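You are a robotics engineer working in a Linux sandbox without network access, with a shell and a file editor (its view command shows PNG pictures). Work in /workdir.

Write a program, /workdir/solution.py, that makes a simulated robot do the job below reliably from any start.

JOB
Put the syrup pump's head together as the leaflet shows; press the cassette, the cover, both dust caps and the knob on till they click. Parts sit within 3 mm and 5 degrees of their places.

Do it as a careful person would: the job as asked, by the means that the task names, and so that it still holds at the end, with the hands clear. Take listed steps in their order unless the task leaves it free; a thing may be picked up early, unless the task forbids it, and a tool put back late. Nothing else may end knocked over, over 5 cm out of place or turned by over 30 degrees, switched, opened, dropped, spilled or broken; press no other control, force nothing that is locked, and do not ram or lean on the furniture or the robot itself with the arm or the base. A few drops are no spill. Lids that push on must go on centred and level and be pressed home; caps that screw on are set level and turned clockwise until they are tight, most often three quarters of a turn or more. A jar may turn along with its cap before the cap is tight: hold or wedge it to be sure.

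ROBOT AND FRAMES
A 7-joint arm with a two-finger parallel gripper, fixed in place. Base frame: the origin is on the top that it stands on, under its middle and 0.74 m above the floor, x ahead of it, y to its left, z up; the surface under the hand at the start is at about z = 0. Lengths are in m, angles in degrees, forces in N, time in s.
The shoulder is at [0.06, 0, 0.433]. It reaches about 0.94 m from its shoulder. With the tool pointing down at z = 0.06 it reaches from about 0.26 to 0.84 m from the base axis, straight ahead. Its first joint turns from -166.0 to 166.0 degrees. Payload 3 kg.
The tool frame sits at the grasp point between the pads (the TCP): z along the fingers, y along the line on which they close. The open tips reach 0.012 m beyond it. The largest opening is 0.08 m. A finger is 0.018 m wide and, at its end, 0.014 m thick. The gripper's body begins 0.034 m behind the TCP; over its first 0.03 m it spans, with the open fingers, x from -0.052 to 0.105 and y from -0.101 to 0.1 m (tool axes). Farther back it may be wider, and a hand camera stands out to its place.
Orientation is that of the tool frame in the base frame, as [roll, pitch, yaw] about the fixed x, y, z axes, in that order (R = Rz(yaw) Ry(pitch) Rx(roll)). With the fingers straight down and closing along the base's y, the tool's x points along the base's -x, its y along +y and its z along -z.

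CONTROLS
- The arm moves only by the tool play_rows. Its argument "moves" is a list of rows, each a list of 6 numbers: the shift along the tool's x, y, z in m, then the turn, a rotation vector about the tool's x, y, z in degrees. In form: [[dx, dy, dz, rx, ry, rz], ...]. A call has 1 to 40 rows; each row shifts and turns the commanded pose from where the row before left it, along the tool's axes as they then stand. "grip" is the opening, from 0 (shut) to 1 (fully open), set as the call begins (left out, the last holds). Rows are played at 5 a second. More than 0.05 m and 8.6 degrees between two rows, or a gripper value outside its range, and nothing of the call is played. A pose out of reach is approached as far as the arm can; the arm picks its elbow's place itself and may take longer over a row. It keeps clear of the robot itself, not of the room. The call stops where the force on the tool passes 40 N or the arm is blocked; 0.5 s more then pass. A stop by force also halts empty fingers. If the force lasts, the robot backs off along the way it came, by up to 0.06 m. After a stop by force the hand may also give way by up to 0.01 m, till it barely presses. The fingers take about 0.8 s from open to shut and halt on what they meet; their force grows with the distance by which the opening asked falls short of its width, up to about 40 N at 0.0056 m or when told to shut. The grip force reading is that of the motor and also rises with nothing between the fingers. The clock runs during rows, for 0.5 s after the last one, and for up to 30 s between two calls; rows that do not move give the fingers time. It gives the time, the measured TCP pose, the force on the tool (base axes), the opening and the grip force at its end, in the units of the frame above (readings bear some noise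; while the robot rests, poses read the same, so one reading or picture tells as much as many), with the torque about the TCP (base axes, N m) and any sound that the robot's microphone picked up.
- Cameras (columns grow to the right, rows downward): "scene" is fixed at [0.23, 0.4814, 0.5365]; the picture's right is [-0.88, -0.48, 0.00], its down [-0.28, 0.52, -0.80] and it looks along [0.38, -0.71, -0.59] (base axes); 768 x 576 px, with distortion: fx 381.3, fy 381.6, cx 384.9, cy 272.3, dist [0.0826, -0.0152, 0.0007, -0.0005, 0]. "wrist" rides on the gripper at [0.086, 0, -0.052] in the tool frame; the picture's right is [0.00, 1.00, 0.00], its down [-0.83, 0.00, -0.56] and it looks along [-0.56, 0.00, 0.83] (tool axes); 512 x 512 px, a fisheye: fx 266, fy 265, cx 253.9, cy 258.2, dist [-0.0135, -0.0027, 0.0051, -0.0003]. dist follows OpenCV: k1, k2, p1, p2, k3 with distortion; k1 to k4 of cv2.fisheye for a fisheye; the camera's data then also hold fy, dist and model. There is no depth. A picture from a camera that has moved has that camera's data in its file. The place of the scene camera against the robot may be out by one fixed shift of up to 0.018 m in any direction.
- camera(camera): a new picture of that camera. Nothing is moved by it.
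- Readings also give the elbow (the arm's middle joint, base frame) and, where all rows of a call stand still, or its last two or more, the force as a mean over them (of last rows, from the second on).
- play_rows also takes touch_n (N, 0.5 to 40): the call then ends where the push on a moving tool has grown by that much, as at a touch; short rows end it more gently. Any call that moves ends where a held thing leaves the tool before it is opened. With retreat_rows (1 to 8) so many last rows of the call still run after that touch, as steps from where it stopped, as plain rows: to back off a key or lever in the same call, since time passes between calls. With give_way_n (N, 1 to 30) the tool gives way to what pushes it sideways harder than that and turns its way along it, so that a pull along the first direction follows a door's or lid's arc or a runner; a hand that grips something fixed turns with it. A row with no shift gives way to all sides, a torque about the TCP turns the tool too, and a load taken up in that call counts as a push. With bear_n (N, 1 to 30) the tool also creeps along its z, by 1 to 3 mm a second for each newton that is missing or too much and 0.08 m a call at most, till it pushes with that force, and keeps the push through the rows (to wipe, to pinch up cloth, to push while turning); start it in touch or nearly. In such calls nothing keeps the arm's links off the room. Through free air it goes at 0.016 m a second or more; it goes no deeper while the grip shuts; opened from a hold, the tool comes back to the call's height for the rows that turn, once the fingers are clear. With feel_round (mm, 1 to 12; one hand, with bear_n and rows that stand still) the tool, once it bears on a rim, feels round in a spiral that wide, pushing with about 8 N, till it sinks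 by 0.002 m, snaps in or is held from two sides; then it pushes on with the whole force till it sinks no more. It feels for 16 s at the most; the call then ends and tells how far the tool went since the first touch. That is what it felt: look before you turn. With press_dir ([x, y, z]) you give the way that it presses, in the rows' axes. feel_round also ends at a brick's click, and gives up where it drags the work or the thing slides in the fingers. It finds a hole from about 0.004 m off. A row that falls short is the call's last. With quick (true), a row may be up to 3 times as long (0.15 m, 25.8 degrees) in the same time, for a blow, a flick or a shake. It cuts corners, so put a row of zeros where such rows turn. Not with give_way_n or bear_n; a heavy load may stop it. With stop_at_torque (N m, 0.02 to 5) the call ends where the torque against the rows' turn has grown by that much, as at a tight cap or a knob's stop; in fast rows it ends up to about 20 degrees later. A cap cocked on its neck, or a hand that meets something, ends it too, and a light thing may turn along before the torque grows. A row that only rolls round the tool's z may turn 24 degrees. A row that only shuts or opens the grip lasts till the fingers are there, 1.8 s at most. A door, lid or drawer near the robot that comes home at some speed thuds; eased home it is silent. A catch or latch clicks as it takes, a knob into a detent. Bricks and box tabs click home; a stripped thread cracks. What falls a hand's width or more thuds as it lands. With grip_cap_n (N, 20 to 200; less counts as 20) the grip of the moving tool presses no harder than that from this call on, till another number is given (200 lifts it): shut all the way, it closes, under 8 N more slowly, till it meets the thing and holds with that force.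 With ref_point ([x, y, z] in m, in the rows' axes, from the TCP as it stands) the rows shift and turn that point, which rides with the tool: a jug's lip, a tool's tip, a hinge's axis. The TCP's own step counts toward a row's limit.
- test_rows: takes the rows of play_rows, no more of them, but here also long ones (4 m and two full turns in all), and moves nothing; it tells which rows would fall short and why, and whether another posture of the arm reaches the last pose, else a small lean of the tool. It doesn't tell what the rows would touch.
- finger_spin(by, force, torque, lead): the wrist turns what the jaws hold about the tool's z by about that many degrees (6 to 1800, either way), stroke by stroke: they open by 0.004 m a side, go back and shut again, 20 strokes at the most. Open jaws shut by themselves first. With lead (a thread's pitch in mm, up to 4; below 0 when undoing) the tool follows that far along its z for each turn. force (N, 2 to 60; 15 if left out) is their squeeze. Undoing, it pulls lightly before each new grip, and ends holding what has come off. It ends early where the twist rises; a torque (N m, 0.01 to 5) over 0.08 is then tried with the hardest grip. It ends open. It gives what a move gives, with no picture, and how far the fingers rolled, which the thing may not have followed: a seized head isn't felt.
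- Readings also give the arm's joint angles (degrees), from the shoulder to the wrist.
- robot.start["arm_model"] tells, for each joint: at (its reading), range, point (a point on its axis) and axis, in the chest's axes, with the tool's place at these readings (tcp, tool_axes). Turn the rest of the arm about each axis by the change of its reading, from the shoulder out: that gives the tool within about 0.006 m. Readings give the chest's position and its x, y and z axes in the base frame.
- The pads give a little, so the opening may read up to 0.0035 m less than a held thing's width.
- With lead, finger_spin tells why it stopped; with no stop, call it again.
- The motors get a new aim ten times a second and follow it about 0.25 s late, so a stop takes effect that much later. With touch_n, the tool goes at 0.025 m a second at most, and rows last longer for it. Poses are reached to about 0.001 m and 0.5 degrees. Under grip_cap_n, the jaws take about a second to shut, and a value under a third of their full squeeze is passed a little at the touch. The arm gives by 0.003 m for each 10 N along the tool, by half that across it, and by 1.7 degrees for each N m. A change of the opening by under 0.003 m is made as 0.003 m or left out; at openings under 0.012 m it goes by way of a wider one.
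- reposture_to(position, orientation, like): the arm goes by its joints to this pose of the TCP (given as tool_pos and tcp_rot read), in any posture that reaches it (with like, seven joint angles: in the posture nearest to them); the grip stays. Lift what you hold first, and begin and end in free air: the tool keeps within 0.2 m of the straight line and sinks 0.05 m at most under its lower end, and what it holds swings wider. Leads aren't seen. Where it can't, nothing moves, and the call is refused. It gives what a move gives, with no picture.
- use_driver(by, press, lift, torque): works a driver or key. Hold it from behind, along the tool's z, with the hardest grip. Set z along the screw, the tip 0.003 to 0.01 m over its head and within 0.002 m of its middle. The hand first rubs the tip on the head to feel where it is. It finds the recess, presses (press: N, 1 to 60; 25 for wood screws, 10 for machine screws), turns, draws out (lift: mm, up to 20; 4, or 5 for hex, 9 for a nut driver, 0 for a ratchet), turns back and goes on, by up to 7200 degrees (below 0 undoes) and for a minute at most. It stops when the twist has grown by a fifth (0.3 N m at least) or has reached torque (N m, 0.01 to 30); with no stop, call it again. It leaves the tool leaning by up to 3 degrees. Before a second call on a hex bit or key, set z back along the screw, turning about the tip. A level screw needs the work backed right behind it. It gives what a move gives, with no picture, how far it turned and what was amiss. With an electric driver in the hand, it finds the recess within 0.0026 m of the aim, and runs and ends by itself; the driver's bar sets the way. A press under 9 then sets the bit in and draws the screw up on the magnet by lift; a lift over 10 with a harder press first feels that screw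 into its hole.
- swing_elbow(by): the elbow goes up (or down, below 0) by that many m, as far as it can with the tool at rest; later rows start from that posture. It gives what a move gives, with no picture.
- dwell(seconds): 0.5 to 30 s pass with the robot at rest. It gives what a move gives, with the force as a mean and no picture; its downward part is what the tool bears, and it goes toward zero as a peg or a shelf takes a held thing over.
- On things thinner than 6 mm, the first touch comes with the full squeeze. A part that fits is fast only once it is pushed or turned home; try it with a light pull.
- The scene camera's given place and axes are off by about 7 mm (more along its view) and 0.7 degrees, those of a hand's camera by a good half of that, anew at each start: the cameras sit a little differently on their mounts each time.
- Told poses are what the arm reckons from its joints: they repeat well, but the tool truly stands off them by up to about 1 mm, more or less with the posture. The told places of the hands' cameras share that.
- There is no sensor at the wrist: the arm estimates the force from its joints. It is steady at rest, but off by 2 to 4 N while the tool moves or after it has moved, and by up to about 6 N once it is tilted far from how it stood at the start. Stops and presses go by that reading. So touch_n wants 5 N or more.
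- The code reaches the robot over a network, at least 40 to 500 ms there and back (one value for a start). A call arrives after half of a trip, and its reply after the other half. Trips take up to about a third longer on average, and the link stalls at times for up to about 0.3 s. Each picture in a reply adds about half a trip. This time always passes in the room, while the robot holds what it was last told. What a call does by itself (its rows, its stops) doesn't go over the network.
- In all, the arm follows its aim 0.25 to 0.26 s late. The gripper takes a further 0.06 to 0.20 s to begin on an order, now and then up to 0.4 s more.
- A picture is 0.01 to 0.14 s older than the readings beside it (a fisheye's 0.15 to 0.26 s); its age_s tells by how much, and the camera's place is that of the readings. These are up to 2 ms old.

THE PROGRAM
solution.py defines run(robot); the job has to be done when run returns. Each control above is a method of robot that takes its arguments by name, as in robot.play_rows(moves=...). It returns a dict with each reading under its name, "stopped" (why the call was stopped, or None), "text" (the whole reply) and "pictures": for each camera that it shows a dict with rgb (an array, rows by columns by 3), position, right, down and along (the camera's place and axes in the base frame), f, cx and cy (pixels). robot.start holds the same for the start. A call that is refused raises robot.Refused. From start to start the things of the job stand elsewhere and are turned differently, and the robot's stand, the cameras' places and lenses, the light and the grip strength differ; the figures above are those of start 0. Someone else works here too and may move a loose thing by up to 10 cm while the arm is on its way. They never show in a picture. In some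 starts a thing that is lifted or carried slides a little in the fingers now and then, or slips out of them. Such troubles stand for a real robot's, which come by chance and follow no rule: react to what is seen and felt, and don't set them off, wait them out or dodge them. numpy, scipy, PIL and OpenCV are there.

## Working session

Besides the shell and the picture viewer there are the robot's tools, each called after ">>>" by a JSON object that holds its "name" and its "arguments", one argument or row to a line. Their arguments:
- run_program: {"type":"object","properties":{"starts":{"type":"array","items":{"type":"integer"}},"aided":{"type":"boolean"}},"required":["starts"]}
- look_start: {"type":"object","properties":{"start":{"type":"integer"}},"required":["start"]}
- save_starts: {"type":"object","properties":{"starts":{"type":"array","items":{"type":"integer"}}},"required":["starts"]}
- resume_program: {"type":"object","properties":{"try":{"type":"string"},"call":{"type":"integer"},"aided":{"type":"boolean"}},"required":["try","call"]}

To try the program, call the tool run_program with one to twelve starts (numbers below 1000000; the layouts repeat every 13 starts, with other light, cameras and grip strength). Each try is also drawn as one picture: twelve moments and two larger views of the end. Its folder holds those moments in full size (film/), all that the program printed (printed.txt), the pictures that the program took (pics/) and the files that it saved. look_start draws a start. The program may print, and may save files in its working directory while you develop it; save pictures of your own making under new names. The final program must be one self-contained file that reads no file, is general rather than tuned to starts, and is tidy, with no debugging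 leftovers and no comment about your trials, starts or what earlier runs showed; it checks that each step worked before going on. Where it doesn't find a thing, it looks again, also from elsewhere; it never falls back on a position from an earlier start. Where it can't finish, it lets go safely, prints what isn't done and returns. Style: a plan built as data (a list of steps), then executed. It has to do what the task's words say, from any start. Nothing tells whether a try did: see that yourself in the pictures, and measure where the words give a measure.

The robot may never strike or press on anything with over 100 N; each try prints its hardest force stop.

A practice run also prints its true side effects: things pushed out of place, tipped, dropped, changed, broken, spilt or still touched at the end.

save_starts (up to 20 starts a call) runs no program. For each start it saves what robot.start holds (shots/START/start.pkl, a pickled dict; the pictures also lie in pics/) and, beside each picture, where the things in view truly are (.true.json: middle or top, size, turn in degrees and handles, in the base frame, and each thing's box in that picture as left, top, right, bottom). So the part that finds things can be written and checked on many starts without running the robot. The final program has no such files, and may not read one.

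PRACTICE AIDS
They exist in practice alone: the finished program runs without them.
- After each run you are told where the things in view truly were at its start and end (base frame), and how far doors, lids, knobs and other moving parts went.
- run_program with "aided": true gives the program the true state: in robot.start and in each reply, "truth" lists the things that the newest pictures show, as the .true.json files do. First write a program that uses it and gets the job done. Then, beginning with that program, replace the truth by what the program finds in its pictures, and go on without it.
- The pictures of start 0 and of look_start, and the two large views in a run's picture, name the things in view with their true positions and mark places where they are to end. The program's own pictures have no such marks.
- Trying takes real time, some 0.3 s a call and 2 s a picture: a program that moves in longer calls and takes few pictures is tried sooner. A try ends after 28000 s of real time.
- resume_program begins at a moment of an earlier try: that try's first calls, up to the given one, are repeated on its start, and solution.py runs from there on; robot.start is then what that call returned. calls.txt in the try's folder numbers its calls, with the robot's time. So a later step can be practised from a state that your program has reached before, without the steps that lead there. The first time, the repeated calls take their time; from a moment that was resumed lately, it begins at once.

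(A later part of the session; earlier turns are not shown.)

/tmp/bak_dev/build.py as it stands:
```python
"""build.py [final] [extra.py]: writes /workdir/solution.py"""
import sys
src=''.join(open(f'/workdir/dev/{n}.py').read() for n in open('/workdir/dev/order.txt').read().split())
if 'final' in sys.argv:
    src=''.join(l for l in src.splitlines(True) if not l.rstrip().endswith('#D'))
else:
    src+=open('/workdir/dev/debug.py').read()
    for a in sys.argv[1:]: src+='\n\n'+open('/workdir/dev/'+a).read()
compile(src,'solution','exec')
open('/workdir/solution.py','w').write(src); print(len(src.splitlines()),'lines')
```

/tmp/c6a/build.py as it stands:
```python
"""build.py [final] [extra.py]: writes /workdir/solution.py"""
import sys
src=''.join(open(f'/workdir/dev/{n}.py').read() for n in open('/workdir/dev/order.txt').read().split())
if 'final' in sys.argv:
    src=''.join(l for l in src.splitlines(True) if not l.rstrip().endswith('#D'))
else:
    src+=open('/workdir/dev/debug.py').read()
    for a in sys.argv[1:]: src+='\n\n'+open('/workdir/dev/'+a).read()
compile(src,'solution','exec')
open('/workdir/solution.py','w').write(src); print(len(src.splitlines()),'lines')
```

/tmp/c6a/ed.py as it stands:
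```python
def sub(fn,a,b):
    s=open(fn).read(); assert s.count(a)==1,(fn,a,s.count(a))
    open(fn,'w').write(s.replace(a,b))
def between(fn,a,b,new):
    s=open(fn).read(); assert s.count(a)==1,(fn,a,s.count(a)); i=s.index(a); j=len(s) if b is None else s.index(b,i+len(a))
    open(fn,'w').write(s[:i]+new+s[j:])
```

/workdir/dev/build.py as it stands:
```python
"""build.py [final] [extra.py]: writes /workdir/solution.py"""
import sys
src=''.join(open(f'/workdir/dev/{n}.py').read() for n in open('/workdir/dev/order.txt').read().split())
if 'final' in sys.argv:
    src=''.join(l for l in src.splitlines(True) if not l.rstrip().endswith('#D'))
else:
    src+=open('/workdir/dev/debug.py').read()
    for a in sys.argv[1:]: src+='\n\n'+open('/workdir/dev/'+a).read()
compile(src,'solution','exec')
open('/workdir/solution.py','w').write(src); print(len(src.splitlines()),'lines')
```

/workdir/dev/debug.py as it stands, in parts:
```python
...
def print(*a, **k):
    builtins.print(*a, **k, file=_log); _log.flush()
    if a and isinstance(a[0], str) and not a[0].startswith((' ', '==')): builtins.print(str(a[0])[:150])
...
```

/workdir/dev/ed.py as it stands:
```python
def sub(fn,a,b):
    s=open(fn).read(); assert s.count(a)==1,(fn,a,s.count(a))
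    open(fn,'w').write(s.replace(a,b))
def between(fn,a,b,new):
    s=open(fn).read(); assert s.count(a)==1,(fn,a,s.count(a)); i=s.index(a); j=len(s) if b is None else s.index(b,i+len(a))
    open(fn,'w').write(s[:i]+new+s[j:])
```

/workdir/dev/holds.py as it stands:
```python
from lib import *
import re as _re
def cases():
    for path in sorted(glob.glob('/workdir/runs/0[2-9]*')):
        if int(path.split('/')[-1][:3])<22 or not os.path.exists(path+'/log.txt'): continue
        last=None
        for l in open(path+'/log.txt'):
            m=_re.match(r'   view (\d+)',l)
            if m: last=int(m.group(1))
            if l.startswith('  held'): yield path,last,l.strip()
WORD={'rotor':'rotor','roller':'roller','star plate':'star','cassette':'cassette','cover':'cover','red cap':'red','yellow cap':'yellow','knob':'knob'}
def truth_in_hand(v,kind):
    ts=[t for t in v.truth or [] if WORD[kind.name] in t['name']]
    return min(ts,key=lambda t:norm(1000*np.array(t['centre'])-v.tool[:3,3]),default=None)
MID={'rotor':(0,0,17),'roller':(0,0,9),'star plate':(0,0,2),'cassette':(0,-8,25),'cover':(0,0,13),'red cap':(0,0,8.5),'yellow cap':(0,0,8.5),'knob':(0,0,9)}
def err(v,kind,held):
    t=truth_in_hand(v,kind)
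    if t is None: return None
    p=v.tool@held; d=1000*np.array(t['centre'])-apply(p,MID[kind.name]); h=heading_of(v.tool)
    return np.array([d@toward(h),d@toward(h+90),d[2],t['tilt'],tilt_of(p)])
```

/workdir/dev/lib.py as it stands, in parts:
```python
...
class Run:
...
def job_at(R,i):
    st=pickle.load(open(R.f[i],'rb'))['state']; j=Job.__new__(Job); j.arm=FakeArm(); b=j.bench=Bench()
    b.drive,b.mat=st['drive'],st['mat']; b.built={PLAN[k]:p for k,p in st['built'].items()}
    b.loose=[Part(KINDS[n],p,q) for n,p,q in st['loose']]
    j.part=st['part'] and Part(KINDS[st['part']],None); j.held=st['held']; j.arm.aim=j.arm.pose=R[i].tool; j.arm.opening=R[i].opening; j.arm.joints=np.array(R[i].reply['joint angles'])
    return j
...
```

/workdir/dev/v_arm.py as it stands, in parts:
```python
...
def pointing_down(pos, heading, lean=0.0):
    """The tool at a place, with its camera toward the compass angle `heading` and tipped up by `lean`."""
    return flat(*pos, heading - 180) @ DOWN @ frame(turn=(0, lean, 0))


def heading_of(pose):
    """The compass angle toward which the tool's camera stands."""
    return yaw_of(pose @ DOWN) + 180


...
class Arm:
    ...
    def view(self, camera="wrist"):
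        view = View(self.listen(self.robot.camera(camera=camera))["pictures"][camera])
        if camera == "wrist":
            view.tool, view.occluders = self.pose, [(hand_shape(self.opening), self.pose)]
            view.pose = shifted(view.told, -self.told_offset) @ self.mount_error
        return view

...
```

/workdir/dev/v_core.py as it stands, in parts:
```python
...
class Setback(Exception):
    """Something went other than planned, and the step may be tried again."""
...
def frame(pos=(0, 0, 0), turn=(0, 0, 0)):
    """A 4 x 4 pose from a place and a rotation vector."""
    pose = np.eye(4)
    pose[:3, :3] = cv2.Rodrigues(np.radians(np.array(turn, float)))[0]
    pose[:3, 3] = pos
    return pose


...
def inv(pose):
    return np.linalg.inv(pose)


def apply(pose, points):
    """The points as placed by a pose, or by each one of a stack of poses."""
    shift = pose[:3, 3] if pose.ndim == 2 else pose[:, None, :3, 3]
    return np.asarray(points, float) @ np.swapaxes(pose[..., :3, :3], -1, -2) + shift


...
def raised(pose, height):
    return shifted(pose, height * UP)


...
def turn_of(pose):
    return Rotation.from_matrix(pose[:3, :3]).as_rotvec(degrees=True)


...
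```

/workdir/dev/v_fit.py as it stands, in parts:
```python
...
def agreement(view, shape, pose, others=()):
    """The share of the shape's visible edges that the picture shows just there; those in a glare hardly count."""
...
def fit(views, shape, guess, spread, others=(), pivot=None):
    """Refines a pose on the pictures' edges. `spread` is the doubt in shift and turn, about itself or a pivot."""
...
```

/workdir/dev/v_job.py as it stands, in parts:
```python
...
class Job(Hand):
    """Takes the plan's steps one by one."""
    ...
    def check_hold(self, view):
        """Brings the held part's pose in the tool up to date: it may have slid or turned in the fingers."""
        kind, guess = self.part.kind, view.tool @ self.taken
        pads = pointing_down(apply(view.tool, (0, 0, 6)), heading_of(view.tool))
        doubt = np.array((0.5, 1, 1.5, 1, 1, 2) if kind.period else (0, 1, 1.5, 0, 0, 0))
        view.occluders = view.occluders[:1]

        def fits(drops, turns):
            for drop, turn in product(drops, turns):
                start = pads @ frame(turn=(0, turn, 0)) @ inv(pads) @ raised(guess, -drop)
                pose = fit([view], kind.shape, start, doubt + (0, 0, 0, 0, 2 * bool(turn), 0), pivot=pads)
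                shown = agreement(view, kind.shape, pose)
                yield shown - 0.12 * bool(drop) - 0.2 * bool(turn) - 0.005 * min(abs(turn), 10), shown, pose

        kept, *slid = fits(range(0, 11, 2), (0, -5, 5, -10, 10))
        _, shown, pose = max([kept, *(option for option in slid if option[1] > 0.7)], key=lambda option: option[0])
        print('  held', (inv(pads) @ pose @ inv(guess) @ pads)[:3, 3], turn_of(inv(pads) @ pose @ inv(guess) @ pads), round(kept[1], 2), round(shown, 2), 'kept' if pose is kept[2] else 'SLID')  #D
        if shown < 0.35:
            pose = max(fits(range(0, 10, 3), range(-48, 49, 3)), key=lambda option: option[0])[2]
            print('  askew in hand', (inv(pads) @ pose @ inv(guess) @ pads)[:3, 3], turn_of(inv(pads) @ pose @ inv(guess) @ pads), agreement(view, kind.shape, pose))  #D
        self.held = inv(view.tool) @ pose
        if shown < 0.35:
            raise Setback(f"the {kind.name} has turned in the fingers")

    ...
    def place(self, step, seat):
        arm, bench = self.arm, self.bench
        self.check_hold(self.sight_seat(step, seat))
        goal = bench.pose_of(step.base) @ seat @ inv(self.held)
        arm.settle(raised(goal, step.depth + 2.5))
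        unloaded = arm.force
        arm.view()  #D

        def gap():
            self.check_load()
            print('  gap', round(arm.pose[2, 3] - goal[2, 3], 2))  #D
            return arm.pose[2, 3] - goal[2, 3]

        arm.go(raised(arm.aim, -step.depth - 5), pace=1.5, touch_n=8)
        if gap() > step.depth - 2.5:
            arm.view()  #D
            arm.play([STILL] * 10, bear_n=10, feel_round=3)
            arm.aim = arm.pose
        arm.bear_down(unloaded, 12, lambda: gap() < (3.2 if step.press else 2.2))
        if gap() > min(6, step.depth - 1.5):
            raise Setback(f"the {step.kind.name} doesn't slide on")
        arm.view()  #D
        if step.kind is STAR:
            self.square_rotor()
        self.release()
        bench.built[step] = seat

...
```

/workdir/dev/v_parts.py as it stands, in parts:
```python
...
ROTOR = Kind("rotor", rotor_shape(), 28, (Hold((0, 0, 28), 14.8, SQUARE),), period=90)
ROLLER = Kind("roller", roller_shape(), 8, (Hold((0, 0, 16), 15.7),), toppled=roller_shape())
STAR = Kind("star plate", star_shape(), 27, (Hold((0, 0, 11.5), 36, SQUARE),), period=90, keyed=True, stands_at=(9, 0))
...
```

```bash
cd /workdir/dev; python3 - <<'E'
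from ed import *
between('v_job.py','    def check_hold(self, view):','    # ------------------------------------------------------------ putting it on','''    def check_hold(self, view):
        """Brings the held part's pose in the tool up to date: it may have slid in the fingers, or been knocked askew."""
        kind, guess = self.part.kind, view.tool @ self.taken
        pads = pointing_down(apply(view.tool, (0, 0, 6)), heading_of(view.tool))
        doubt = (0.5, 1, 1.5, 1, 1, 2) if kind.period else (0, 1, 1.5, 0, 0, 0)
        view.occluders = view.occluders[:1]

        def best_fit(drops, turns):
            options = []
            for drop, turn in product(drops, turns):
                start = pads @ frame(turn=(0, turn, 0)) @ inv(pads) @ raised(guess, -drop)
                pose = fit([view], kind.shape, start, doubt, pivot=pads)
                options.append((agreement(view, kind.shape, pose) - 0.15 * bool(drop), pose))
            return max(options, key=lambda option: option[0])

        shown, pose = best_fit(np.arange(-3, 11, 1.5), (0,))
        print('  held', (inv(pads) @ pose @ inv(guess) @ pads)[:3, 3], turn_of(inv(pads) @ pose @ inv(guess) @ pads), round(shown, 2), round(agreement(view, kind.shape, pose), 2), 'kept' if shown == agreement(view, kind.shape, pose) else 'SLID')  #D
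        self.held = inv(view.tool) @ pose
        if shown < 0.3:
            self.held = inv(view.tool) @ best_fit((0, 4), range(-45, 46, 2))[1]
            raise Setback(f"the {kind.name} has turned in the fingers")

''')
E
cat > t.py <<'E'
from holds import *
import lib,builtins,collections
out=[]; lib.print=lambda *a,**k: out.append(a)
E=collections.defaultdict(list)
for path,i,l in cases():
    R=Run(path); v=R[i]; j=job_at(R,i); k=j.part.kind; j.taken=j.held; before=err(v,k,j.held); note=''
    if before is None: continue
    try: j.check_hold(v)
    except Setback as e: note=str(e)
    after=err(v,k,j.held); E[k.name].append(np.r_[before[2],after[2],out[-1][3]])
    if note or out[-1][-1]=='SLID' or abs(after[2])>1.6 or out[-1][3]<0.55: print(path[-13:],i,k.name,*out[-1][3:],before.round(1),after.round(1),note)
for k,e in E.items():
    e=np.array(e); print(k,len(e),np.median(e,0).round(2),e[:,1].std().round(2),e[:,2].min())
E
time python3 t.py | cut -c1-190
```

```text
/028_start110 64 cassette 0.67 0.82 SLID [ 1.1  0.6 -5.4  0.   0.1] [ 0.8  0.4 -0.2  0.   0.3] 
/028_start110 74 cover 0.79 0.94 SLID [ 0.5  0.1 -5.3  1.   0.2] [ 0.5 -0.1 -0.4  1.   0.2] 
ns/028_start5 84 red cap 0.83 0.98 SLID [ 0.6 -0.4 -2.   0.   0.1] [ 0.6 -1.1 -0.1  0.   0.1] 
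/032_start125 72 cassette 0.71 0.86 SLID [-0.3  0.2  0.6  2.   0.1] [ 0.4  0.3 -0.4  2.   1.7] 
/036_start128 43 roller 0.52 0.52 kept [-0.8 -0.6  1.1  1.   0.1] [-0.8 -0.5  0.9  1.   0.1] 
/037_start129 117 red cap 0.92 0.92 kept [-0.3 -0.9 -0.2  1.   0.3] [-0.3 -1.6 -1.7  1.   0.3] 
/040_start130 73 cassette 0.08 0.08 kept [ 4.8  0.2 -4.1 34.   0. ] [ 3.6 -0.5 -4.9 34.  17.3] the cassette has turned in the fingers
/042_start141 64 cassette 0.71 0.86 SLID [-0.3  0.5 -5.6  1.   0.2] [ 0.6  0.7 -0.2  1.   1.3] 
044_start2227 55 star plate 0.73 0.88 SLID [ 0.1 -0.4 -4.3  0.   0.2] [-0.1 -0.4 -0.5  0.   0.4] 
/044_start429 39 roller 0.44 0.59 SLID [ 1.3 -0.3  2.2  0.   0.1] [ 1.3  0.7 -0.3  0.   0.1] 
/044_start543 64 cassette 0.86 0.86 kept [-0.4 -0.3 -3.   2.   0.1] [ 0.6 -0.  -3.3  2.   0.2] 
/044_start771 64 cassette 0.69 0.84 SLID [-0.   0.1  1.4  0.   0.2] [0.6 1.  0.  0.  0.2] 
/044_start999 64 cassette 0.72 0.87 SLID [ 0.3 -0.5 -5.3  0.   0.1] [ 0.8 -0.3 -0.3  0.   0.3] 
/044_start999 74 cover 0.96 1.11 SLID [ 0.4 -0.3 -5.5  1.   0.1] [ 0.4 -0.2 -0.5  1.   0.1] 
rotor 55 [-0.46 -0.17  0.88] 0.41 0.77
roller 217 [0.75 0.26 0.92] 0.47 0.44
star plate 47 [-0.16 -0.27  0.87] 0.35 0.73
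cassette 44 [ 0.2  -0.09  0.84] 0.97 0.08
cover 41 [-0.29 -0.25  1.08] 0.42 0.79
red cap 39 [ 0.32 -0.25  0.95] 0.49 0.62
yellow cap 38 [ 0.58 -0.24  0.89] 0.33 0.67
knob 37 [0.13 0.02 0.92] 0.46 0.72
real	0m41.517s
user	0m40.170s
sys	0m0.308s
```

```bash
cd /workdir/dev; python3 - <<'E'
from ed import *
sub('v_job.py','''        if gap() > min(6, step.depth - 1.5):
''','''        # Drawing back a part that has caught on the pins would lift the rotor off; let go, it straightens and drops.
        if gap() > (step.depth - 4 if step.base is ROTOR else min(6, step.depth - 1.5)):
''')
sub('v_job.py','it may have slid in the fingers, or been knocked askew."""','it may have slid or turned in the fingers."""')
E
cat > x_tilt.py <<'E'
_check = Job.check_hold; _done = set()
def _dcheck(self, view):
    """practice only: spoils the hold's estimate once per step"""
    _check(self, view)
    key = _tag[0]
    if key not in _done and self.part.kind in (ROLLER, STAR):
        _done.add(key)
        turn = {'firstroller': 10, 'secondroller': -12, 'thirdroller': 15, 'fourthroller': 7, 'starplate': 6}[key]
        pads = pointing_down(apply(view.tool, (0, 0, 6)), heading_of(view.tool))
        self.held = inv(view.tool) @ pads @ frame(turn=(0, turn, 0)) @ inv(pads) @ view.tool @ self.held
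        print('SPOILT', turn)
Job.check_hold = _dcheck
E
python3 build.py x_tilt.py; awk 'length>120 && !/#D/' v_*.py
```

```text
1949 lines
```

>>> {"name": "run_program", "arguments": {
  "starts": [429],
  "aided": true
}}

```text
start 429: the program ran to its end; ended at 697 s after 464 calls; force stops 0; side effects: none; picture: runs/045_start429/film.png
truly, at the start (base frame, m): pump drive middle [0.457, -0.07, 0.063], turned 179.0 degrees; pump rotor middle [0.632, -0.075, 0.027], turned 179.0 degrees; pump roller middle [0.73, 0.033, 0.019], turned 89.0 degrees; pump roller middle [0.675, 0.035, 0.019], turned 89.0 degrees; pump roller middle [0.62, 0.036, 0.019], turned 89.0 degrees; pump roller middle [0.565, 0.037, 0.019], turned 89.0 degrees; star plate middle [0.727, -0.077, 0.021], turned 179.0 degrees; tube cassette middle [0.252, -0.068, 0.035], turned 179.0 degrees; clear pump cover middle [0.195, 0.071, 0.023], turned 89.0 degrees; red dust cap middle [0.285, 0.069, 0.019], turned 89.0 degrees; yellow dust cap middle [0.34, 0.067, 0.019], turned 89.0 degrees; speed knob middle [0.42, 0.065, 0.019], turned 89.0 degrees; green parts board middle [0.458, -0.01, 0.01], turned 179.0 degrees
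truly, at the end (base frame, m): pump drive middle [0.457, -0.07, 0.063], turned 179.0 degrees; pump rotor middle [0.479, -0.083, 0.091], turned 179.0 degrees; pump roller middle [0.465, -0.097, 0.088], turned 83.0 degrees; pump roller middle [0.466, -0.069, 0.088], turned 44.0 degrees; pump roller middle [0.494, -0.07, 0.088], turned -140.0 degrees; star plate middle [0.48, -0.083, 0.099], turned 179.0 degrees; tube cassette middle [0.479, -0.075, 0.097], turned 178.0 degrees; clear pump cover middle [0.479, -0.083, 0.117], turned -107.0 degrees; red dust cap middle [0.512, -0.033, 0.12], turned 88.0 degrees; yellow dust cap middle [0.45, -0.031, 0.12], turned 88.0 degrees; speed knob middle [0.388, -0.033, 0.081], turned 179.0 degrees; green parts board middle [0.459, -0.01, 0.01], turned 179.0 degrees; dosing pump leaflet middle [0.228, -0.306, 0.133], turned -178.0 degrees
SPOILT
SPOILT
SPOILT
SPOILT
SPOILT
```

```bash
cd /workdir/dev; grep "SPOILT\|  gap\|seated\|^==" ../runs/045_start429/log.txt | sed -n 1,75p | cut -c1-70 | tr '\n' ';' | sed 's/==/\n==/g'; python3 build.py
```

```text
== finding the parts;
== rotor onto the shaft;  gap -0.11;  gap -0.11;  gap -0.11;  gap -0.11;  seated (-0.61 0.21 -0.07 yaw 0.81 tilt 0.00) [1.04, 0.94];
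== first roller onto its pin;SPOILT 10;  gap 25.6;  gap -0.5;  gap -0.5;  gap -0.5;  seated (-0.11 -1.07 -0.49 yaw 0.00 tilt 0.00) [0.97, 0.84];
== second roller onto its pin;SPOILT -12;  gap 25.09;  gap 15.19;  gap 14.99;  gap 14.69;  gap 14.59;  gap 13.69;  gap 9.99;  gap 8.59;  gap 7.39;  gap 4.79;  gap 3.09;  gap 1.09;  gap 1.19;  gap 1.19;  seated (1.43 1.13 -0.30 yaw 0.00 tilt 0.00) [0.8, 0.75];
== third roller onto its pin;SPOILT 15;  gap 18.49;  gap 18.49;  gap 18.39;  gap 17.89;  gap 17.39;  gap 16.89;  gap 16.39;  gap 16.99;  gap 16.99;  seated (-0.07 0.57 -0.57 yaw -0.00 tilt 0.00) [0.0, 0.75];
== fourth roller onto its pin;SPOILT 7;  gap 0.1;  gap 0.1;  gap 0.1;  gap 0.1;  seated (-0.69 0.23 -0.05 yaw -0.00 tilt 0.00) [0.77, 0.74];
== star plate over the pins;SPOILT 6;  gap 3.56;  gap 3.56;  gap 3.26;  gap 3.06;  gap 2.56;  gap 2.26;  gap 2.56;  gap 2.56;  seated (-0.63 -0.21 0.63 yaw -0.11 tilt 0.00) [0.77, 0.86];
== cassette onto the posts;  gap 1.22;  gap 1.22;  gap 1.22;  gap 1.22;  seated (-0.05 -0.45 0.67 yaw -0.43 tilt 0.00) [0.91, 0.94];  seated (0.17 0.31 -0.64 yaw -0.36 tilt 0.00) [0.91, 0.94];
== cover onto the cassette;  gap 1.85;  gap 1.85;  gap 1.95;  gap 1.95;  seated (0.40 0.17 1.42 yaw 0.00 tilt 0.00) [0.97, 0.83];  seated (0.48 -0.13 1.08 yaw 0.00 tilt 0.00) [0.96, 0.53];1935 lines
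```

>>> {"name": "run_program", "arguments": {
  "starts": [3001,3016,3031,3046,3061,3076,3091,3106,3121,3136,3151,3166],
  "aided": true
}}

```text
start 3001: the program ran to its end; ended at 730 s after 428 calls; force stops 0; side effects: none; picture: runs/046_start3001/film.png
truly, at the start (base frame, m): pump drive middle [0.48, -0.075, 0.063], turned -179.0 degrees; pump rotor middle [0.655, -0.071, 0.027], turned -179.0 degrees; pump roller middle [0.748, 0.041, 0.019], turned 91.0 degrees; pump roller middle [0.693, 0.04, 0.019], turned 91.0 degrees; pump roller middle [0.638, 0.039, 0.019], turned 91.0 degrees; pump roller middle [0.583, 0.037, 0.019], turned 91.0 degrees; star plate middle [0.75, -0.069, 0.021], turned -179.0 degrees; tube cassette middle [0.276, -0.082, 0.035], turned -179.0 degrees; clear pump cover middle [0.212, 0.053, 0.023], turned 91.0 degrees; red dust cap middle [0.302, 0.055, 0.019], turned 91.0 degrees; yellow dust cap middle [0.357, 0.057, 0.019], turned 91.0 degrees; speed knob middle [0.437, 0.059, 0.019], turned 91.0 degrees; green parts board middle [0.479, -0.015, 0.01], turned -179.0 degrees
truly, at the end (base frame, m): pump drive middle [0.481, -0.075, 0.063], turned -179.0 degrees; pump rotor middle [0.503, -0.087, 0.091], turned -177.0 degrees; pump roller middle [0.488, -0.074, 0.088], turned 95.0 degrees; pump roller middle [0.516, -0.072, 0.088], turned 78.0 degrees; pump roller middle [0.517, -0.1, 0.088], turned 46.0 degrees; pump roller middle [0.49, -0.102, 0.088], turned 47.0 degrees; star plate middle [0.503, -0.087, 0.099], turned -178.0 degrees; tube cassette middle [0.503, -0.079, 0.097], turned -179.0 degrees; clear pump cover middle [0.503, -0.087, 0.117], turned -118.0 degrees; red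 dust cap middle [0.533, -0.035, 0.119], turned 76.0 degrees; yellow dust cap middle [0.471, -0.037, 0.12], turned 91.0 degrees; speed knob middle [0.41, -0.041, 0.081], turned 166.0 degrees; green parts board middle [0.479, -0.015, 0.01], turned -179.0 degrees

start 3016: the program ran to its end; ended at 732 s after 423 calls; force stops 0; side effects: none; picture: runs/046_start3016/film.png
truly, at the start (base frame, m): pump drive middle [0.457, -0.07, 0.063], turned 179.0 degrees; pump rotor middle [0.632, -0.075, 0.027], turned 179.0 degrees; pump roller middle [0.73, 0.033, 0.019], turned 89.0 degrees; pump roller middle [0.675, 0.035, 0.019], turned 89.0 degrees; pump roller middle [0.62, 0.036, 0.019], turned 89.0 degrees; pump roller middle [0.565, 0.037, 0.019], turned 89.0 degrees; star plate middle [0.727, -0.077, 0.021], turned 179.0 degrees; tube cassette middle [0.252, -0.068, 0.035], turned 179.0 degrees; clear pump cover middle [0.195, 0.071, 0.023], turned 89.0 degrees; red dust cap middle [0.285, 0.069, 0.019], turned 89.0 degrees; yellow dust cap middle [0.34, 0.067, 0.019], turned 89.0 degrees; speed knob middle [0.42, 0.065, 0.019], turned 89.0 degrees; green parts board middle [0.458, -0.01, 0.01], turned 179.0 degrees
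truly, at the end (base frame, m): pump drive middle [0.457, -0.07, 0.063], turned 179.0 degrees; pump rotor middle [0.479, -0.083, 0.091], turned 179.0 degrees; pump roller middle [0.465, -0.097, 0.088], turned 87.0 degrees; pump roller middle [0.466, -0.069, 0.088], turned 91.0 degrees; pump roller middle [0.494, -0.069, 0.088], turned -51.0 degrees; star plate middle [0.479, -0.083, 0.099], turned 179.0 degrees; tube cassette middle [0.479, -0.075, 0.097], turned 179.0 degrees; clear pump cover middle [0.479, -0.083, 0.117], turned -107.0 degrees; red dust cap middle [0.511, -0.033, 0.119], turned 89.0 degrees; yellow dust cap middle [0.45, -0.031, 0.12], turned 89.0 degrees; speed knob middle [0.388, -0.033, 0.081], turned 164.0 degrees; green parts board middle [0.459, -0.01, 0.01], turned 179.0 degrees; dosing pump leaflet middle [0.228, -0.306, 0.133], turned -178.0 degrees

start 3031: the program ran to its end; ended at 700 s after 437 calls; force stops 0; side effects: none; picture: runs/046_start3031/film.png
truly, at the start (base frame, m): pump drive middle [0.477, -0.115, 0.063], turned -179.0 degrees; pump rotor middle [0.651, -0.113, 0.027], turned -179.0 degrees; pump roller middle [0.745, -0.001, 0.019], turned 91.0 degrees; pump roller middle [0.69, -0.002, 0.019], turned 91.0 degrees; pump roller middle [0.635, -0.003, 0.019], turned 91.0 degrees; pump roller middle [0.58, -0.004, 0.019], turned 91.0 degrees; star plate middle [0.746, -0.111, 0.021], turned -179.0 degrees; tube cassette middle [0.272, -0.12, 0.035], turned -179.0 degrees; clear pump cover middle [0.21, 0.016, 0.023], turned 91.0 degrees; red dust cap middle [0.3, 0.018, 0.019], turned 91.0 degrees; yellow dust cap middle [0.355, 0.018, 0.019], turned 91.0 degrees; speed knob middle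 [0.435, 0.019, 0.019], turned 91.0 degrees; green parts board middle [0.476, -0.055, 0.01], turned -179.0 degrees; dosing pump leaflet middle [0.198, -0.336, 0.133], turned 177.0 degrees
truly, at the end (base frame, m): pump drive middle [0.477, -0.115, 0.063], turned -179.0 degrees; pump rotor middle [0.499, -0.127, 0.091], turned -179.0 degrees; pump roller middle [0.513, -0.112, 0.088], turned 136.0 degrees; pump roller middle [0.485, -0.113, 0.088], turned 95.0 degrees; pump roller middle [0.486, -0.141, 0.088], turned 45.0 degrees; star plate middle [0.499, -0.127, 0.099], turned -178.0 degrees; tube cassette middle [0.499, -0.119, 0.097], turned -179.0 degrees; clear pump cover middle [0.499, -0.127, 0.117], turned -104.0 degrees; red dust cap middle [0.529, -0.075, 0.12], turned 91.0 degrees; yellow dust cap middle [0.467, -0.076, 0.12], turned 91.0 degrees; speed knob middle [0.406, -0.08, 0.081], turned 166.0 degrees; green parts board middle [0.476, -0.055, 0.01], turned -179.0 degrees; dosing pump leaflet middle [0.198, -0.336, 0.133], turned 177.0 degrees

start 3046: the program ran to its end; ended at 678 s after 419 calls; force stops 0; side effects: none; picture: runs/046_start3046/film.png
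truly, at the start (base frame, m): pump drive middle [0.46, -0.116, 0.063], turned -178.0 degrees; pump rotor middle [0.635, -0.11, 0.027], turned -178.0 degrees; pump roller middle [0.726, 0.002, 0.019], turned 92.0 degrees; pump roller middle [0.672, 0.001, 0.019], turned 92.0 degrees; pump roller middle [0.617, -0.001, 0.019], turned 92.0 degrees; pump roller middle [0.562, -0.003, 0.019], turned 92.0 degrees; star plate middle [0.73, -0.108, 0.021], turned -178.0 degrees; tube cassette middle [0.255, -0.124, 0.035], turned -178.0 degrees; clear pump cover middle [0.191, 0.011, 0.023], turned 92.0 degrees; red dust cap middle [0.281, 0.014, 0.019], turned 92.0 degrees; yellow dust cap middle [0.336, 0.016, 0.019], turned 92.0 degrees; speed knob middle [0.416, 0.018, 0.019], turned 92.0 degrees; green parts board middle [0.458, -0.056, 0.01], turned -178.0 degrees
truly, at the end (base frame, m): pump drive middle [0.46, -0.116, 0.063], turned -178.0 degrees; pump rotor middle [0.482, -0.127, 0.091], turned -177.0 degrees; pump roller middle [0.467, -0.113, 0.088], turned 95.0 degrees; pump roller middle [0.496, -0.112, 0.088], turned 137.0 degrees; pump roller middle [0.469, -0.141, 0.088], turned 47.0 degrees; star plate middle [0.482, -0.127, 0.099], turned -178.0 degrees; tube cassette middle [0.482, -0.119, 0.097], turned -178.0 degrees; clear pump cover middle [0.482, -0.127, 0.117], turned 77.0 degrees; red dust cap middle [0.512, -0.075, 0.119], turned 151.0 degrees; yellow dust cap middle [0.45, -0.077, 0.119], turned 91.0 degrees; speed knob middle [0.389, -0.082, 0.081], turned 167.0 degrees; green parts board middle [0.458, -0.056, 0.01], turned -178.0 degrees; dosing pump leaflet middle [0.225, -0.344, 0.133], turned 177.0 degrees

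start 3061: the program ran to its end; ended at 650 s after 438 calls; force stops 0; side effects: none; picture: runs/046_start3061/film.png
truly, at the start (base frame, m): pump drive middle [0.301, -0.414, 0.063], turned 135.0 degrees; pump rotor middle [0.424, -0.537, 0.027], turned 135.0 degrees; pump roller middle [0.569, -0.527, 0.019], turned 45.0 degrees; pump roller middle [0.53, -0.488, 0.019], turned 45.0 degrees; pump roller middle [0.491, -0.449, 0.019], turned 45.0 degrees; pump roller middle [0.453, -0.41, 0.019], turned 45.0 degrees; star plate middle [0.491, -0.605, 0.021], turned 135.0 degrees; tube cassette middle [0.154, -0.27, 0.035], turned 135.0 degrees; clear pump cover middle [0.209, -0.131, 0.023], turned 45.0 degrees; red dust cap middle [0.272, -0.194, 0.019], turned 45.0 degrees; yellow dust cap middle [0.311, -0.233, 0.019], turned 45.0 degrees; speed knob middle [0.368, -0.29, 0.019], turned 45.0 degrees
truly, at the end (base frame, m): pump drive middle [0.301, -0.414, 0.063], turned 135.0 degrees; pump rotor middle [0.308, -0.438, 0.091], turned 135.0 degrees; pump roller middle [0.288, -0.438, 0.088], turned 43.0 degrees; pump roller middle [0.308, -0.419, 0.088], turned 29.0 degrees; pump roller middle [0.328, -0.439, 0.088], turned -166.0 degrees; star plate middle [0.308, -0.439, 0.099], turned 134.0 degrees; tube cassette middle [0.313, -0.432, 0.097], turned 135.0 degrees; clear pump cover middle [0.308, -0.438, 0.117], turned 131.0 degrees; red dust cap middle [0.366, -0.424, 0.12], turned 105.0 degrees; yellow dust cap middle [0.322, -0.38, 0.12], turned 46.0 degrees; speed knob middle [0.277, -0.339, 0.081], turned 120.0 degrees; green parts board middle [0.343, -0.371, 0.01], turned 135.0 degrees; dosing pump leaflet middle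 [-0.078, -0.364, 0.133], turned 136.0 degrees

start 3076: the program ran to its end; ended at 806 s after 437 calls; force stops 1, the hardest at 40 N; side effects: none; picture: runs/046_start3076/film.png
truly, at the start (base frame, m): pump drive middle [0.469, -0.069, 0.063], turned 179.0 degrees; pump rotor middle [0.644, -0.072, 0.027], turned 179.0 degrees; pump roller middle [0.742, 0.035, 0.019], turned 89.0 degrees; pump roller middle [0.687, 0.037, 0.019], turned 89.0 degrees; pump roller middle [0.632, 0.038, 0.019], turned 89.0 degrees; pump roller middle [0.577, 0.039, 0.019], turned 89.0 degrees; star plate middle [0.739, -0.075, 0.021], turned 179.0 degrees; tube cassette middle [0.264, -0.066, 0.035], turned 179.0 degrees; clear pump cover middle [0.207, 0.072, 0.023], turned 89.0 degrees; red dust cap middle [0.297, 0.07, 0.019], turned 89.0 degrees; yellow dust cap middle [0.352, 0.069, 0.019], turned 89.0 degrees; speed knob middle [0.432, 0.067, 0.019], turned 89.0 degrees; green parts board middle [0.471, -0.009, 0.01], turned 179.0 degrees; dosing pump leaflet middle [0.135, -0.298, 0.133], turned -175.0 degrees
truly, at the end (base frame, m): pump drive middle [0.469, -0.069, 0.063], turned 179.0 degrees; pump rotor middle [0.492, -0.082, 0.091], turned 178.0 degrees; pump roller middle [0.506, -0.068, 0.088], turned -46.0 degrees; pump roller middle [0.477, -0.095, 0.088], turned 85.0 degrees; pump roller middle [0.478, -0.067, 0.088], turned -45.0 degrees; star plate middle [0.492, -0.082, 0.099], turned 178.0 degrees; tube cassette middle [0.491, -0.073, 0.097], turned 179.0 degrees; clear pump cover middle [0.491, -0.081, 0.117], turned -121.0 degrees; red dust cap middle [0.523, -0.031, 0.119], turned 89.0 degrees; yellow dust cap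 middle [0.462, -0.03, 0.12], turned 89.0 degrees; speed knob middle [0.4, -0.031, 0.081], turned 164.0 degrees; green parts board middle [0.471, -0.009, 0.01], turned 179.0 degrees; dosing pump leaflet middle [0.135, -0.298, 0.133], turned -175.0 degrees

start 3091: the program ran to its end; ended at 688 s after 454 calls; force stops 0; side effects: none; picture: runs/046_start3091/film.png
truly, at the start (base frame, m): pump drive middle [0.458, -0.068, 0.063], turned 179.0 degrees; pump rotor middle [0.633, -0.07, 0.027], turned 179.0 degrees; pump roller middle [0.729, 0.039, 0.019], turned 89.0 degrees; pump roller middle [0.674, 0.04, 0.019], turned 89.0 degrees; pump roller middle [0.619, 0.04, 0.019], turned 89.0 degrees; pump roller middle [0.564, 0.041, 0.019], turned 89.0 degrees; star plate middle [0.728, -0.071, 0.021], turned 179.0 degrees; tube cassette middle [0.253, -0.067, 0.035], turned 179.0 degrees; clear pump cover middle [0.195, 0.071, 0.023], turned 89.0 degrees; red dust cap middle [0.285, 0.07, 0.019], turned 89.0 degrees; yellow dust cap middle [0.34, 0.069, 0.019], turned 89.0 degrees; speed knob middle [0.42, 0.068, 0.019], turned 89.0 degrees; dosing pump leaflet middle [0.178, -0.306, 0.133], turned 177.0 degrees; green parts board middle [0.459, -0.008, 0.01], turned 179.0 degrees; three line pump unit middle [0.43, -0.545, 0.03], turned 0.0 degrees
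truly, at the end (base frame, m): pump drive middle [0.458, -0.068, 0.063], turned 179.0 degrees; pump rotor middle [0.481, -0.08, 0.091], turned 178.0 degrees; pump roller middle [0.467, -0.065, 0.088], turned 90.0 degrees; pump roller middle [0.495, -0.066, 0.088], turned -48.0 degrees; pump roller middle [0.466, -0.093, 0.088], turned 45.0 degrees; star plate middle [0.481, -0.08, 0.099], turned 178.0 degrees; tube cassette middle [0.48, -0.072, 0.097], turned 179.0 degrees; clear pump cover middle [0.48, -0.08, 0.117], turned -106.0 degrees; red dust cap middle [0.512, -0.029, 0.12], turned 85.0 degrees; yellow dust cap middle [0.45, -0.028, 0.12], turned 89.0 degrees; speed knob middle [0.389, -0.031, 0.081], turned 165.0 degrees; green parts board middle [0.459, -0.008, 0.01], turned 179.0 degrees; dosing pump leaflet middle [0.178, -0.306, 0.133], turned 177.0 degrees

start 3106: the program ran to its end; ended at 850 s after 489 calls; force stops 0; side effects: none; picture: runs/046_start3106/film.png
truly, at the start (base frame, m): pump drive middle [0.453, -0.124, 0.063], turned 180.0 degrees; pump rotor middle [0.628, -0.125, 0.027], turned 180.0 degrees; pump roller middle [0.724, -0.016, 0.019], turned 90.0 degrees; pump roller middle [0.669, -0.015, 0.019], turned 90.0 degrees; pump roller middle [0.614, -0.015, 0.019], turned 90.0 degrees; pump roller middle [0.559, -0.015, 0.019], turned 90.0 degrees; star plate middle [0.723, -0.126, 0.021], turned 180.0 degrees; tube cassette middle [0.248, -0.125, 0.035], turned 180.0 degrees; clear pump cover middle [0.189, 0.013, 0.023], turned 90.0 degrees; red dust cap middle [0.279, 0.012, 0.019], turned 90.0 degrees; yellow dust cap middle [0.334, 0.012, 0.019], turned 90.0 degrees; speed knob middle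 [0.414, 0.011, 0.019], turned 90.0 degrees; green parts board middle [0.453, -0.064, 0.01], turned 180.0 degrees; dosing pump leaflet middle [0.239, -0.352, 0.133], turned 175.0 degrees
truly, at the end (base frame, m): pump drive middle [0.453, -0.124, 0.063], turned 180.0 degrees; pump rotor middle [0.475, -0.136, 0.091], turned 180.0 degrees; pump roller middle [0.49, -0.123, 0.088], turned 137.0 degrees; pump roller middle [0.462, -0.122, 0.088], turned 91.0 degrees; pump roller middle [0.461, -0.15, 0.088], turned 45.0 degrees; star plate middle [0.476, -0.136, 0.099], turned -179.0 degrees; tube cassette middle [0.475, -0.128, 0.097], turned 179.0 degrees; clear pump cover middle [0.475, -0.136, 0.117], turned 75.0 degrees; red dust cap middle [0.507, -0.086, 0.12], turned 174.0 degrees; yellow dust cap middle [0.445, -0.085, 0.119], turned 90.0 degrees; speed knob middle [0.383, -0.088, 0.081], turned 166.0 degrees; green parts board middle [0.453, -0.064, 0.01], turned 180.0 degrees; dosing pump leaflet middle [0.239, -0.352, 0.133], turned 175.0 degrees
cassette onto the posts: the cassette slipped out of the fingers

start 3121: the program ran to its end; ended at 791 s after 413 calls; force stops 0; side effects: none; picture: runs/046_start3121/film.png
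truly, at the start (base frame, m): pump drive middle [0.468, -0.077, 0.063], turned -180.0 degrees; pump rotor middle [0.643, -0.076, 0.027], turned -180.0 degrees; pump roller middle [0.737, 0.035, 0.019], turned 90.0 degrees; pump roller middle [0.682, 0.034, 0.019], turned 90.0 degrees; pump roller middle [0.627, 0.034, 0.019], turned 90.0 degrees; pump roller middle [0.572, 0.034, 0.019], turned 90.0 degrees; star plate middle [0.738, -0.075, 0.021], turned -180.0 degrees; tube cassette middle [0.263, -0.08, 0.035], turned -180.0 degrees; clear pump cover middle [0.202, 0.056, 0.023], turned 90.0 degrees; red dust cap middle [0.292, 0.057, 0.019], turned 90.0 degrees; yellow dust cap middle [0.347, 0.057, 0.019], turned 90.0 degrees; speed knob middle [0.427, 0.058, 0.019], turned 90.0 degrees; dosing pump leaflet middle [0.151, -0.301, 0.133], turned -179.0 degrees; three line pump unit middle [0.43, -0.545, 0.03], turned 0.0 degrees
truly, at the end (base frame, m): pump drive middle [0.468, -0.077, 0.063], turned -180.0 degrees; pump rotor middle [0.49, -0.089, 0.091], turned -179.0 degrees; pump roller middle [0.476, -0.075, 0.088], turned 94.0 degrees; pump roller middle [0.504, -0.075, 0.088], turned 136.0 degrees; pump roller middle [0.477, -0.103, 0.088], turned 45.0 degrees; star plate middle [0.49, -0.09, 0.099], turned -179.0 degrees; tube cassette middle [0.49, -0.081, 0.097], turned -180.0 degrees; clear pump cover middle [0.49, -0.089, 0.117], turned 60.0 degrees; red dust cap middle [0.521, -0.038, 0.12], turned 90.0 degrees; yellow dust cap middle [0.459, -0.038, 0.12], turned 90.0 degrees; speed knob middle [0.398, -0.042, 0.081], turned 166.0 degrees; green parts board middle [0.468, -0.017, 0.01], turned -180.0 degrees; dosing pump leaflet middle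 [0.151, -0.301, 0.133], turned -179.0 degrees

start 3136: the program ran to its end; ended at 636 s after 422 calls; force stops 0; side effects: none; picture: runs/046_start3136/film.png
truly, at the start (base frame, m): pump drive middle [0.461, -0.075, 0.063], turned 180.0 degrees; pump rotor middle [0.636, -0.076, 0.027], turned 180.0 degrees; pump roller middle [0.732, 0.033, 0.019], turned 90.0 degrees; pump roller middle [0.677, 0.034, 0.019], turned 90.0 degrees; pump roller middle [0.622, 0.034, 0.019], turned 90.0 degrees; pump roller middle [0.567, 0.035, 0.019], turned 90.0 degrees; star plate middle [0.731, -0.077, 0.021], turned 180.0 degrees; tube cassette middle [0.256, -0.075, 0.035], turned 180.0 degrees; clear pump cover middle [0.197, 0.062, 0.023], turned 90.0 degrees; red dust cap middle [0.287, 0.062, 0.019], turned 90.0 degrees; yellow dust cap middle [0.342, 0.061, 0.019], turned 90.0 degrees; speed knob middle [0.422, 0.061, 0.019], turned 90.0 degrees; green parts board middle [0.461, -0.015, 0.01], turned 180.0 degrees; dosing pump leaflet middle [0.137, -0.323, 0.133], turned -175.0 degrees
truly, at the end (base frame, m): pump drive middle [0.461, -0.075, 0.063], turned 180.0 degrees; pump rotor middle [0.483, -0.087, 0.091], turned -180.0 degrees; pump roller middle [0.47, -0.073, 0.088], turned 94.0 degrees; pump roller middle [0.498, -0.073, 0.088], turned -44.0 degrees; pump roller middle [0.47, -0.101, 0.088], turned 45.0 degrees; star plate middle [0.484, -0.088, 0.099], turned -180.0 degrees; tube cassette middle [0.483, -0.079, 0.097], turned 179.0 degrees; clear pump cover middle [0.483, -0.087, 0.117], turned -104.0 degrees; red dust cap middle [0.515, -0.036, 0.119], turned 88.0 degrees; yellow dust cap middle [0.453, -0.035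, 0.12], turned 89.0 degrees; speed knob middle [0.391, -0.038, 0.081], turned 165.0 degrees; green parts board middle [0.462, -0.015, 0.01], turned 180.0 degrees; dosing pump leaflet middle [0.137, -0.323, 0.133], turned -175.0 degrees

start 3151: the program ran to its end; ended at 700 s after 450 calls; force stops 0; side effects: none; picture: runs/046_start3151/film.png
truly, at the start (base frame, m): pump drive middle [0.499, -0.112, 0.063], turned 179.0 degrees; pump rotor middle [0.674, -0.115, 0.027], turned 179.0 degrees; pump roller middle [0.771, -0.007, 0.019], turned 89.0 degrees; pump roller middle [0.716, -0.006, 0.019], turned 89.0 degrees; pump roller middle [0.661, -0.005, 0.019], turned 89.0 degrees; pump roller middle [0.606, -0.004, 0.019], turned 89.0 degrees; star plate middle [0.769, -0.117, 0.021], turned 179.0 degrees; tube cassette middle [0.294, -0.111, 0.035], turned 179.0 degrees; clear pump cover middle [0.236, 0.027, 0.023], turned 89.0 degrees; red dust cap middle [0.326, 0.026, 0.019], turned 89.0 degrees; yellow dust cap middle [0.381, 0.025, 0.019], turned 89.0 degrees; speed knob middle [0.461, 0.023, 0.019], turned 89.0 degrees; green parts board middle [0.5, -0.052, 0.01], turned 179.0 degrees
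truly, at the end (base frame, m): pump drive middle [0.499, -0.112, 0.063], turned 179.0 degrees; pump rotor middle [0.521, -0.125, 0.091], turned 179.0 degrees; pump roller middle [0.536, -0.111, 0.088], turned 133.0 degrees; pump roller middle [0.508, -0.111, 0.088], turned 91.0 degrees; pump roller middle [0.507, -0.139, 0.088], turned 45.0 degrees; star plate middle [0.522, -0.125, 0.099], turned 180.0 degrees; tube cassette middle [0.521, -0.117, 0.097], turned 179.0 degrees; clear pump cover middle [0.521, -0.125, 0.117], turned -121.0 degrees; red dust cap middle [0.553, -0.074, 0.119], turned 149.0 degrees; yellow dust cap middle [0.491, -0.073, 0.12], turned 89.0 degrees; speed knob middle [0.43, -0.075, 0.081], turned 106.0 degrees; green parts board middle [0.5, -0.052, 0.01], turned 179.0 degrees
knob onto the spindle: the knob is not where it was

start 3166: the program ran to its end; ended at 745 s after 435 calls; force stops 0; side effects: none; picture: runs/046_start3166/film.png
truly, at the start (base frame, m): pump drive middle [0.497, -0.113, 0.063], turned 179.0 degrees; pump rotor middle [0.672, -0.115, 0.027], turned 179.0 degrees; pump roller middle [0.768, -0.006, 0.019], turned 89.0 degrees; pump roller middle [0.713, -0.006, 0.019], turned 89.0 degrees; pump roller middle [0.658, -0.005, 0.019], turned 89.0 degrees; pump roller middle [0.603, -0.004, 0.019], turned 89.0 degrees; star plate middle [0.767, -0.116, 0.021], turned 179.0 degrees; tube cassette middle [0.292, -0.112, 0.035], turned 179.0 degrees; clear pump cover middle [0.233, 0.026, 0.023], turned 89.0 degrees; red dust cap middle [0.323, 0.024, 0.019], turned 89.0 degrees; yellow dust cap middle [0.378, 0.024, 0.019], turned 89.0 degrees; speed knob middle [0.458, 0.023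, 0.019], turned 89.0 degrees; green parts board middle [0.497, -0.053, 0.01], turned 179.0 degrees
truly, at the end (base frame, m): pump drive middle [0.497, -0.113, 0.063], turned 179.0 degrees; pump rotor middle [0.519, -0.125, 0.091], turned 179.0 degrees; pump roller middle [0.505, -0.139, 0.088], turned 87.0 degrees; pump roller middle [0.505, -0.111, 0.088], turned 93.0 degrees; pump roller middle [0.533, -0.111, 0.088], turned 133.0 degrees; star plate middle [0.519, -0.126, 0.099], turned 179.0 degrees; tube cassette middle [0.519, -0.117, 0.097], turned 179.0 degrees; clear pump cover middle [0.519, -0.125, 0.117], turned -121.0 degrees; red dust cap middle [0.55, -0.075, 0.12], turned 149.0 degrees; yellow dust cap middle [0.488, -0.074, 0.119], turned 89.0 degrees; speed knob middle [0.427, -0.076, 0.081], turned 165.0 degrees; green parts board middle [0.497, -0.053, 0.01], turned 179.0 degrees; dosing pump leaflet middle [0.184, -0.353, 0.133], turned 174.0 degrees
```

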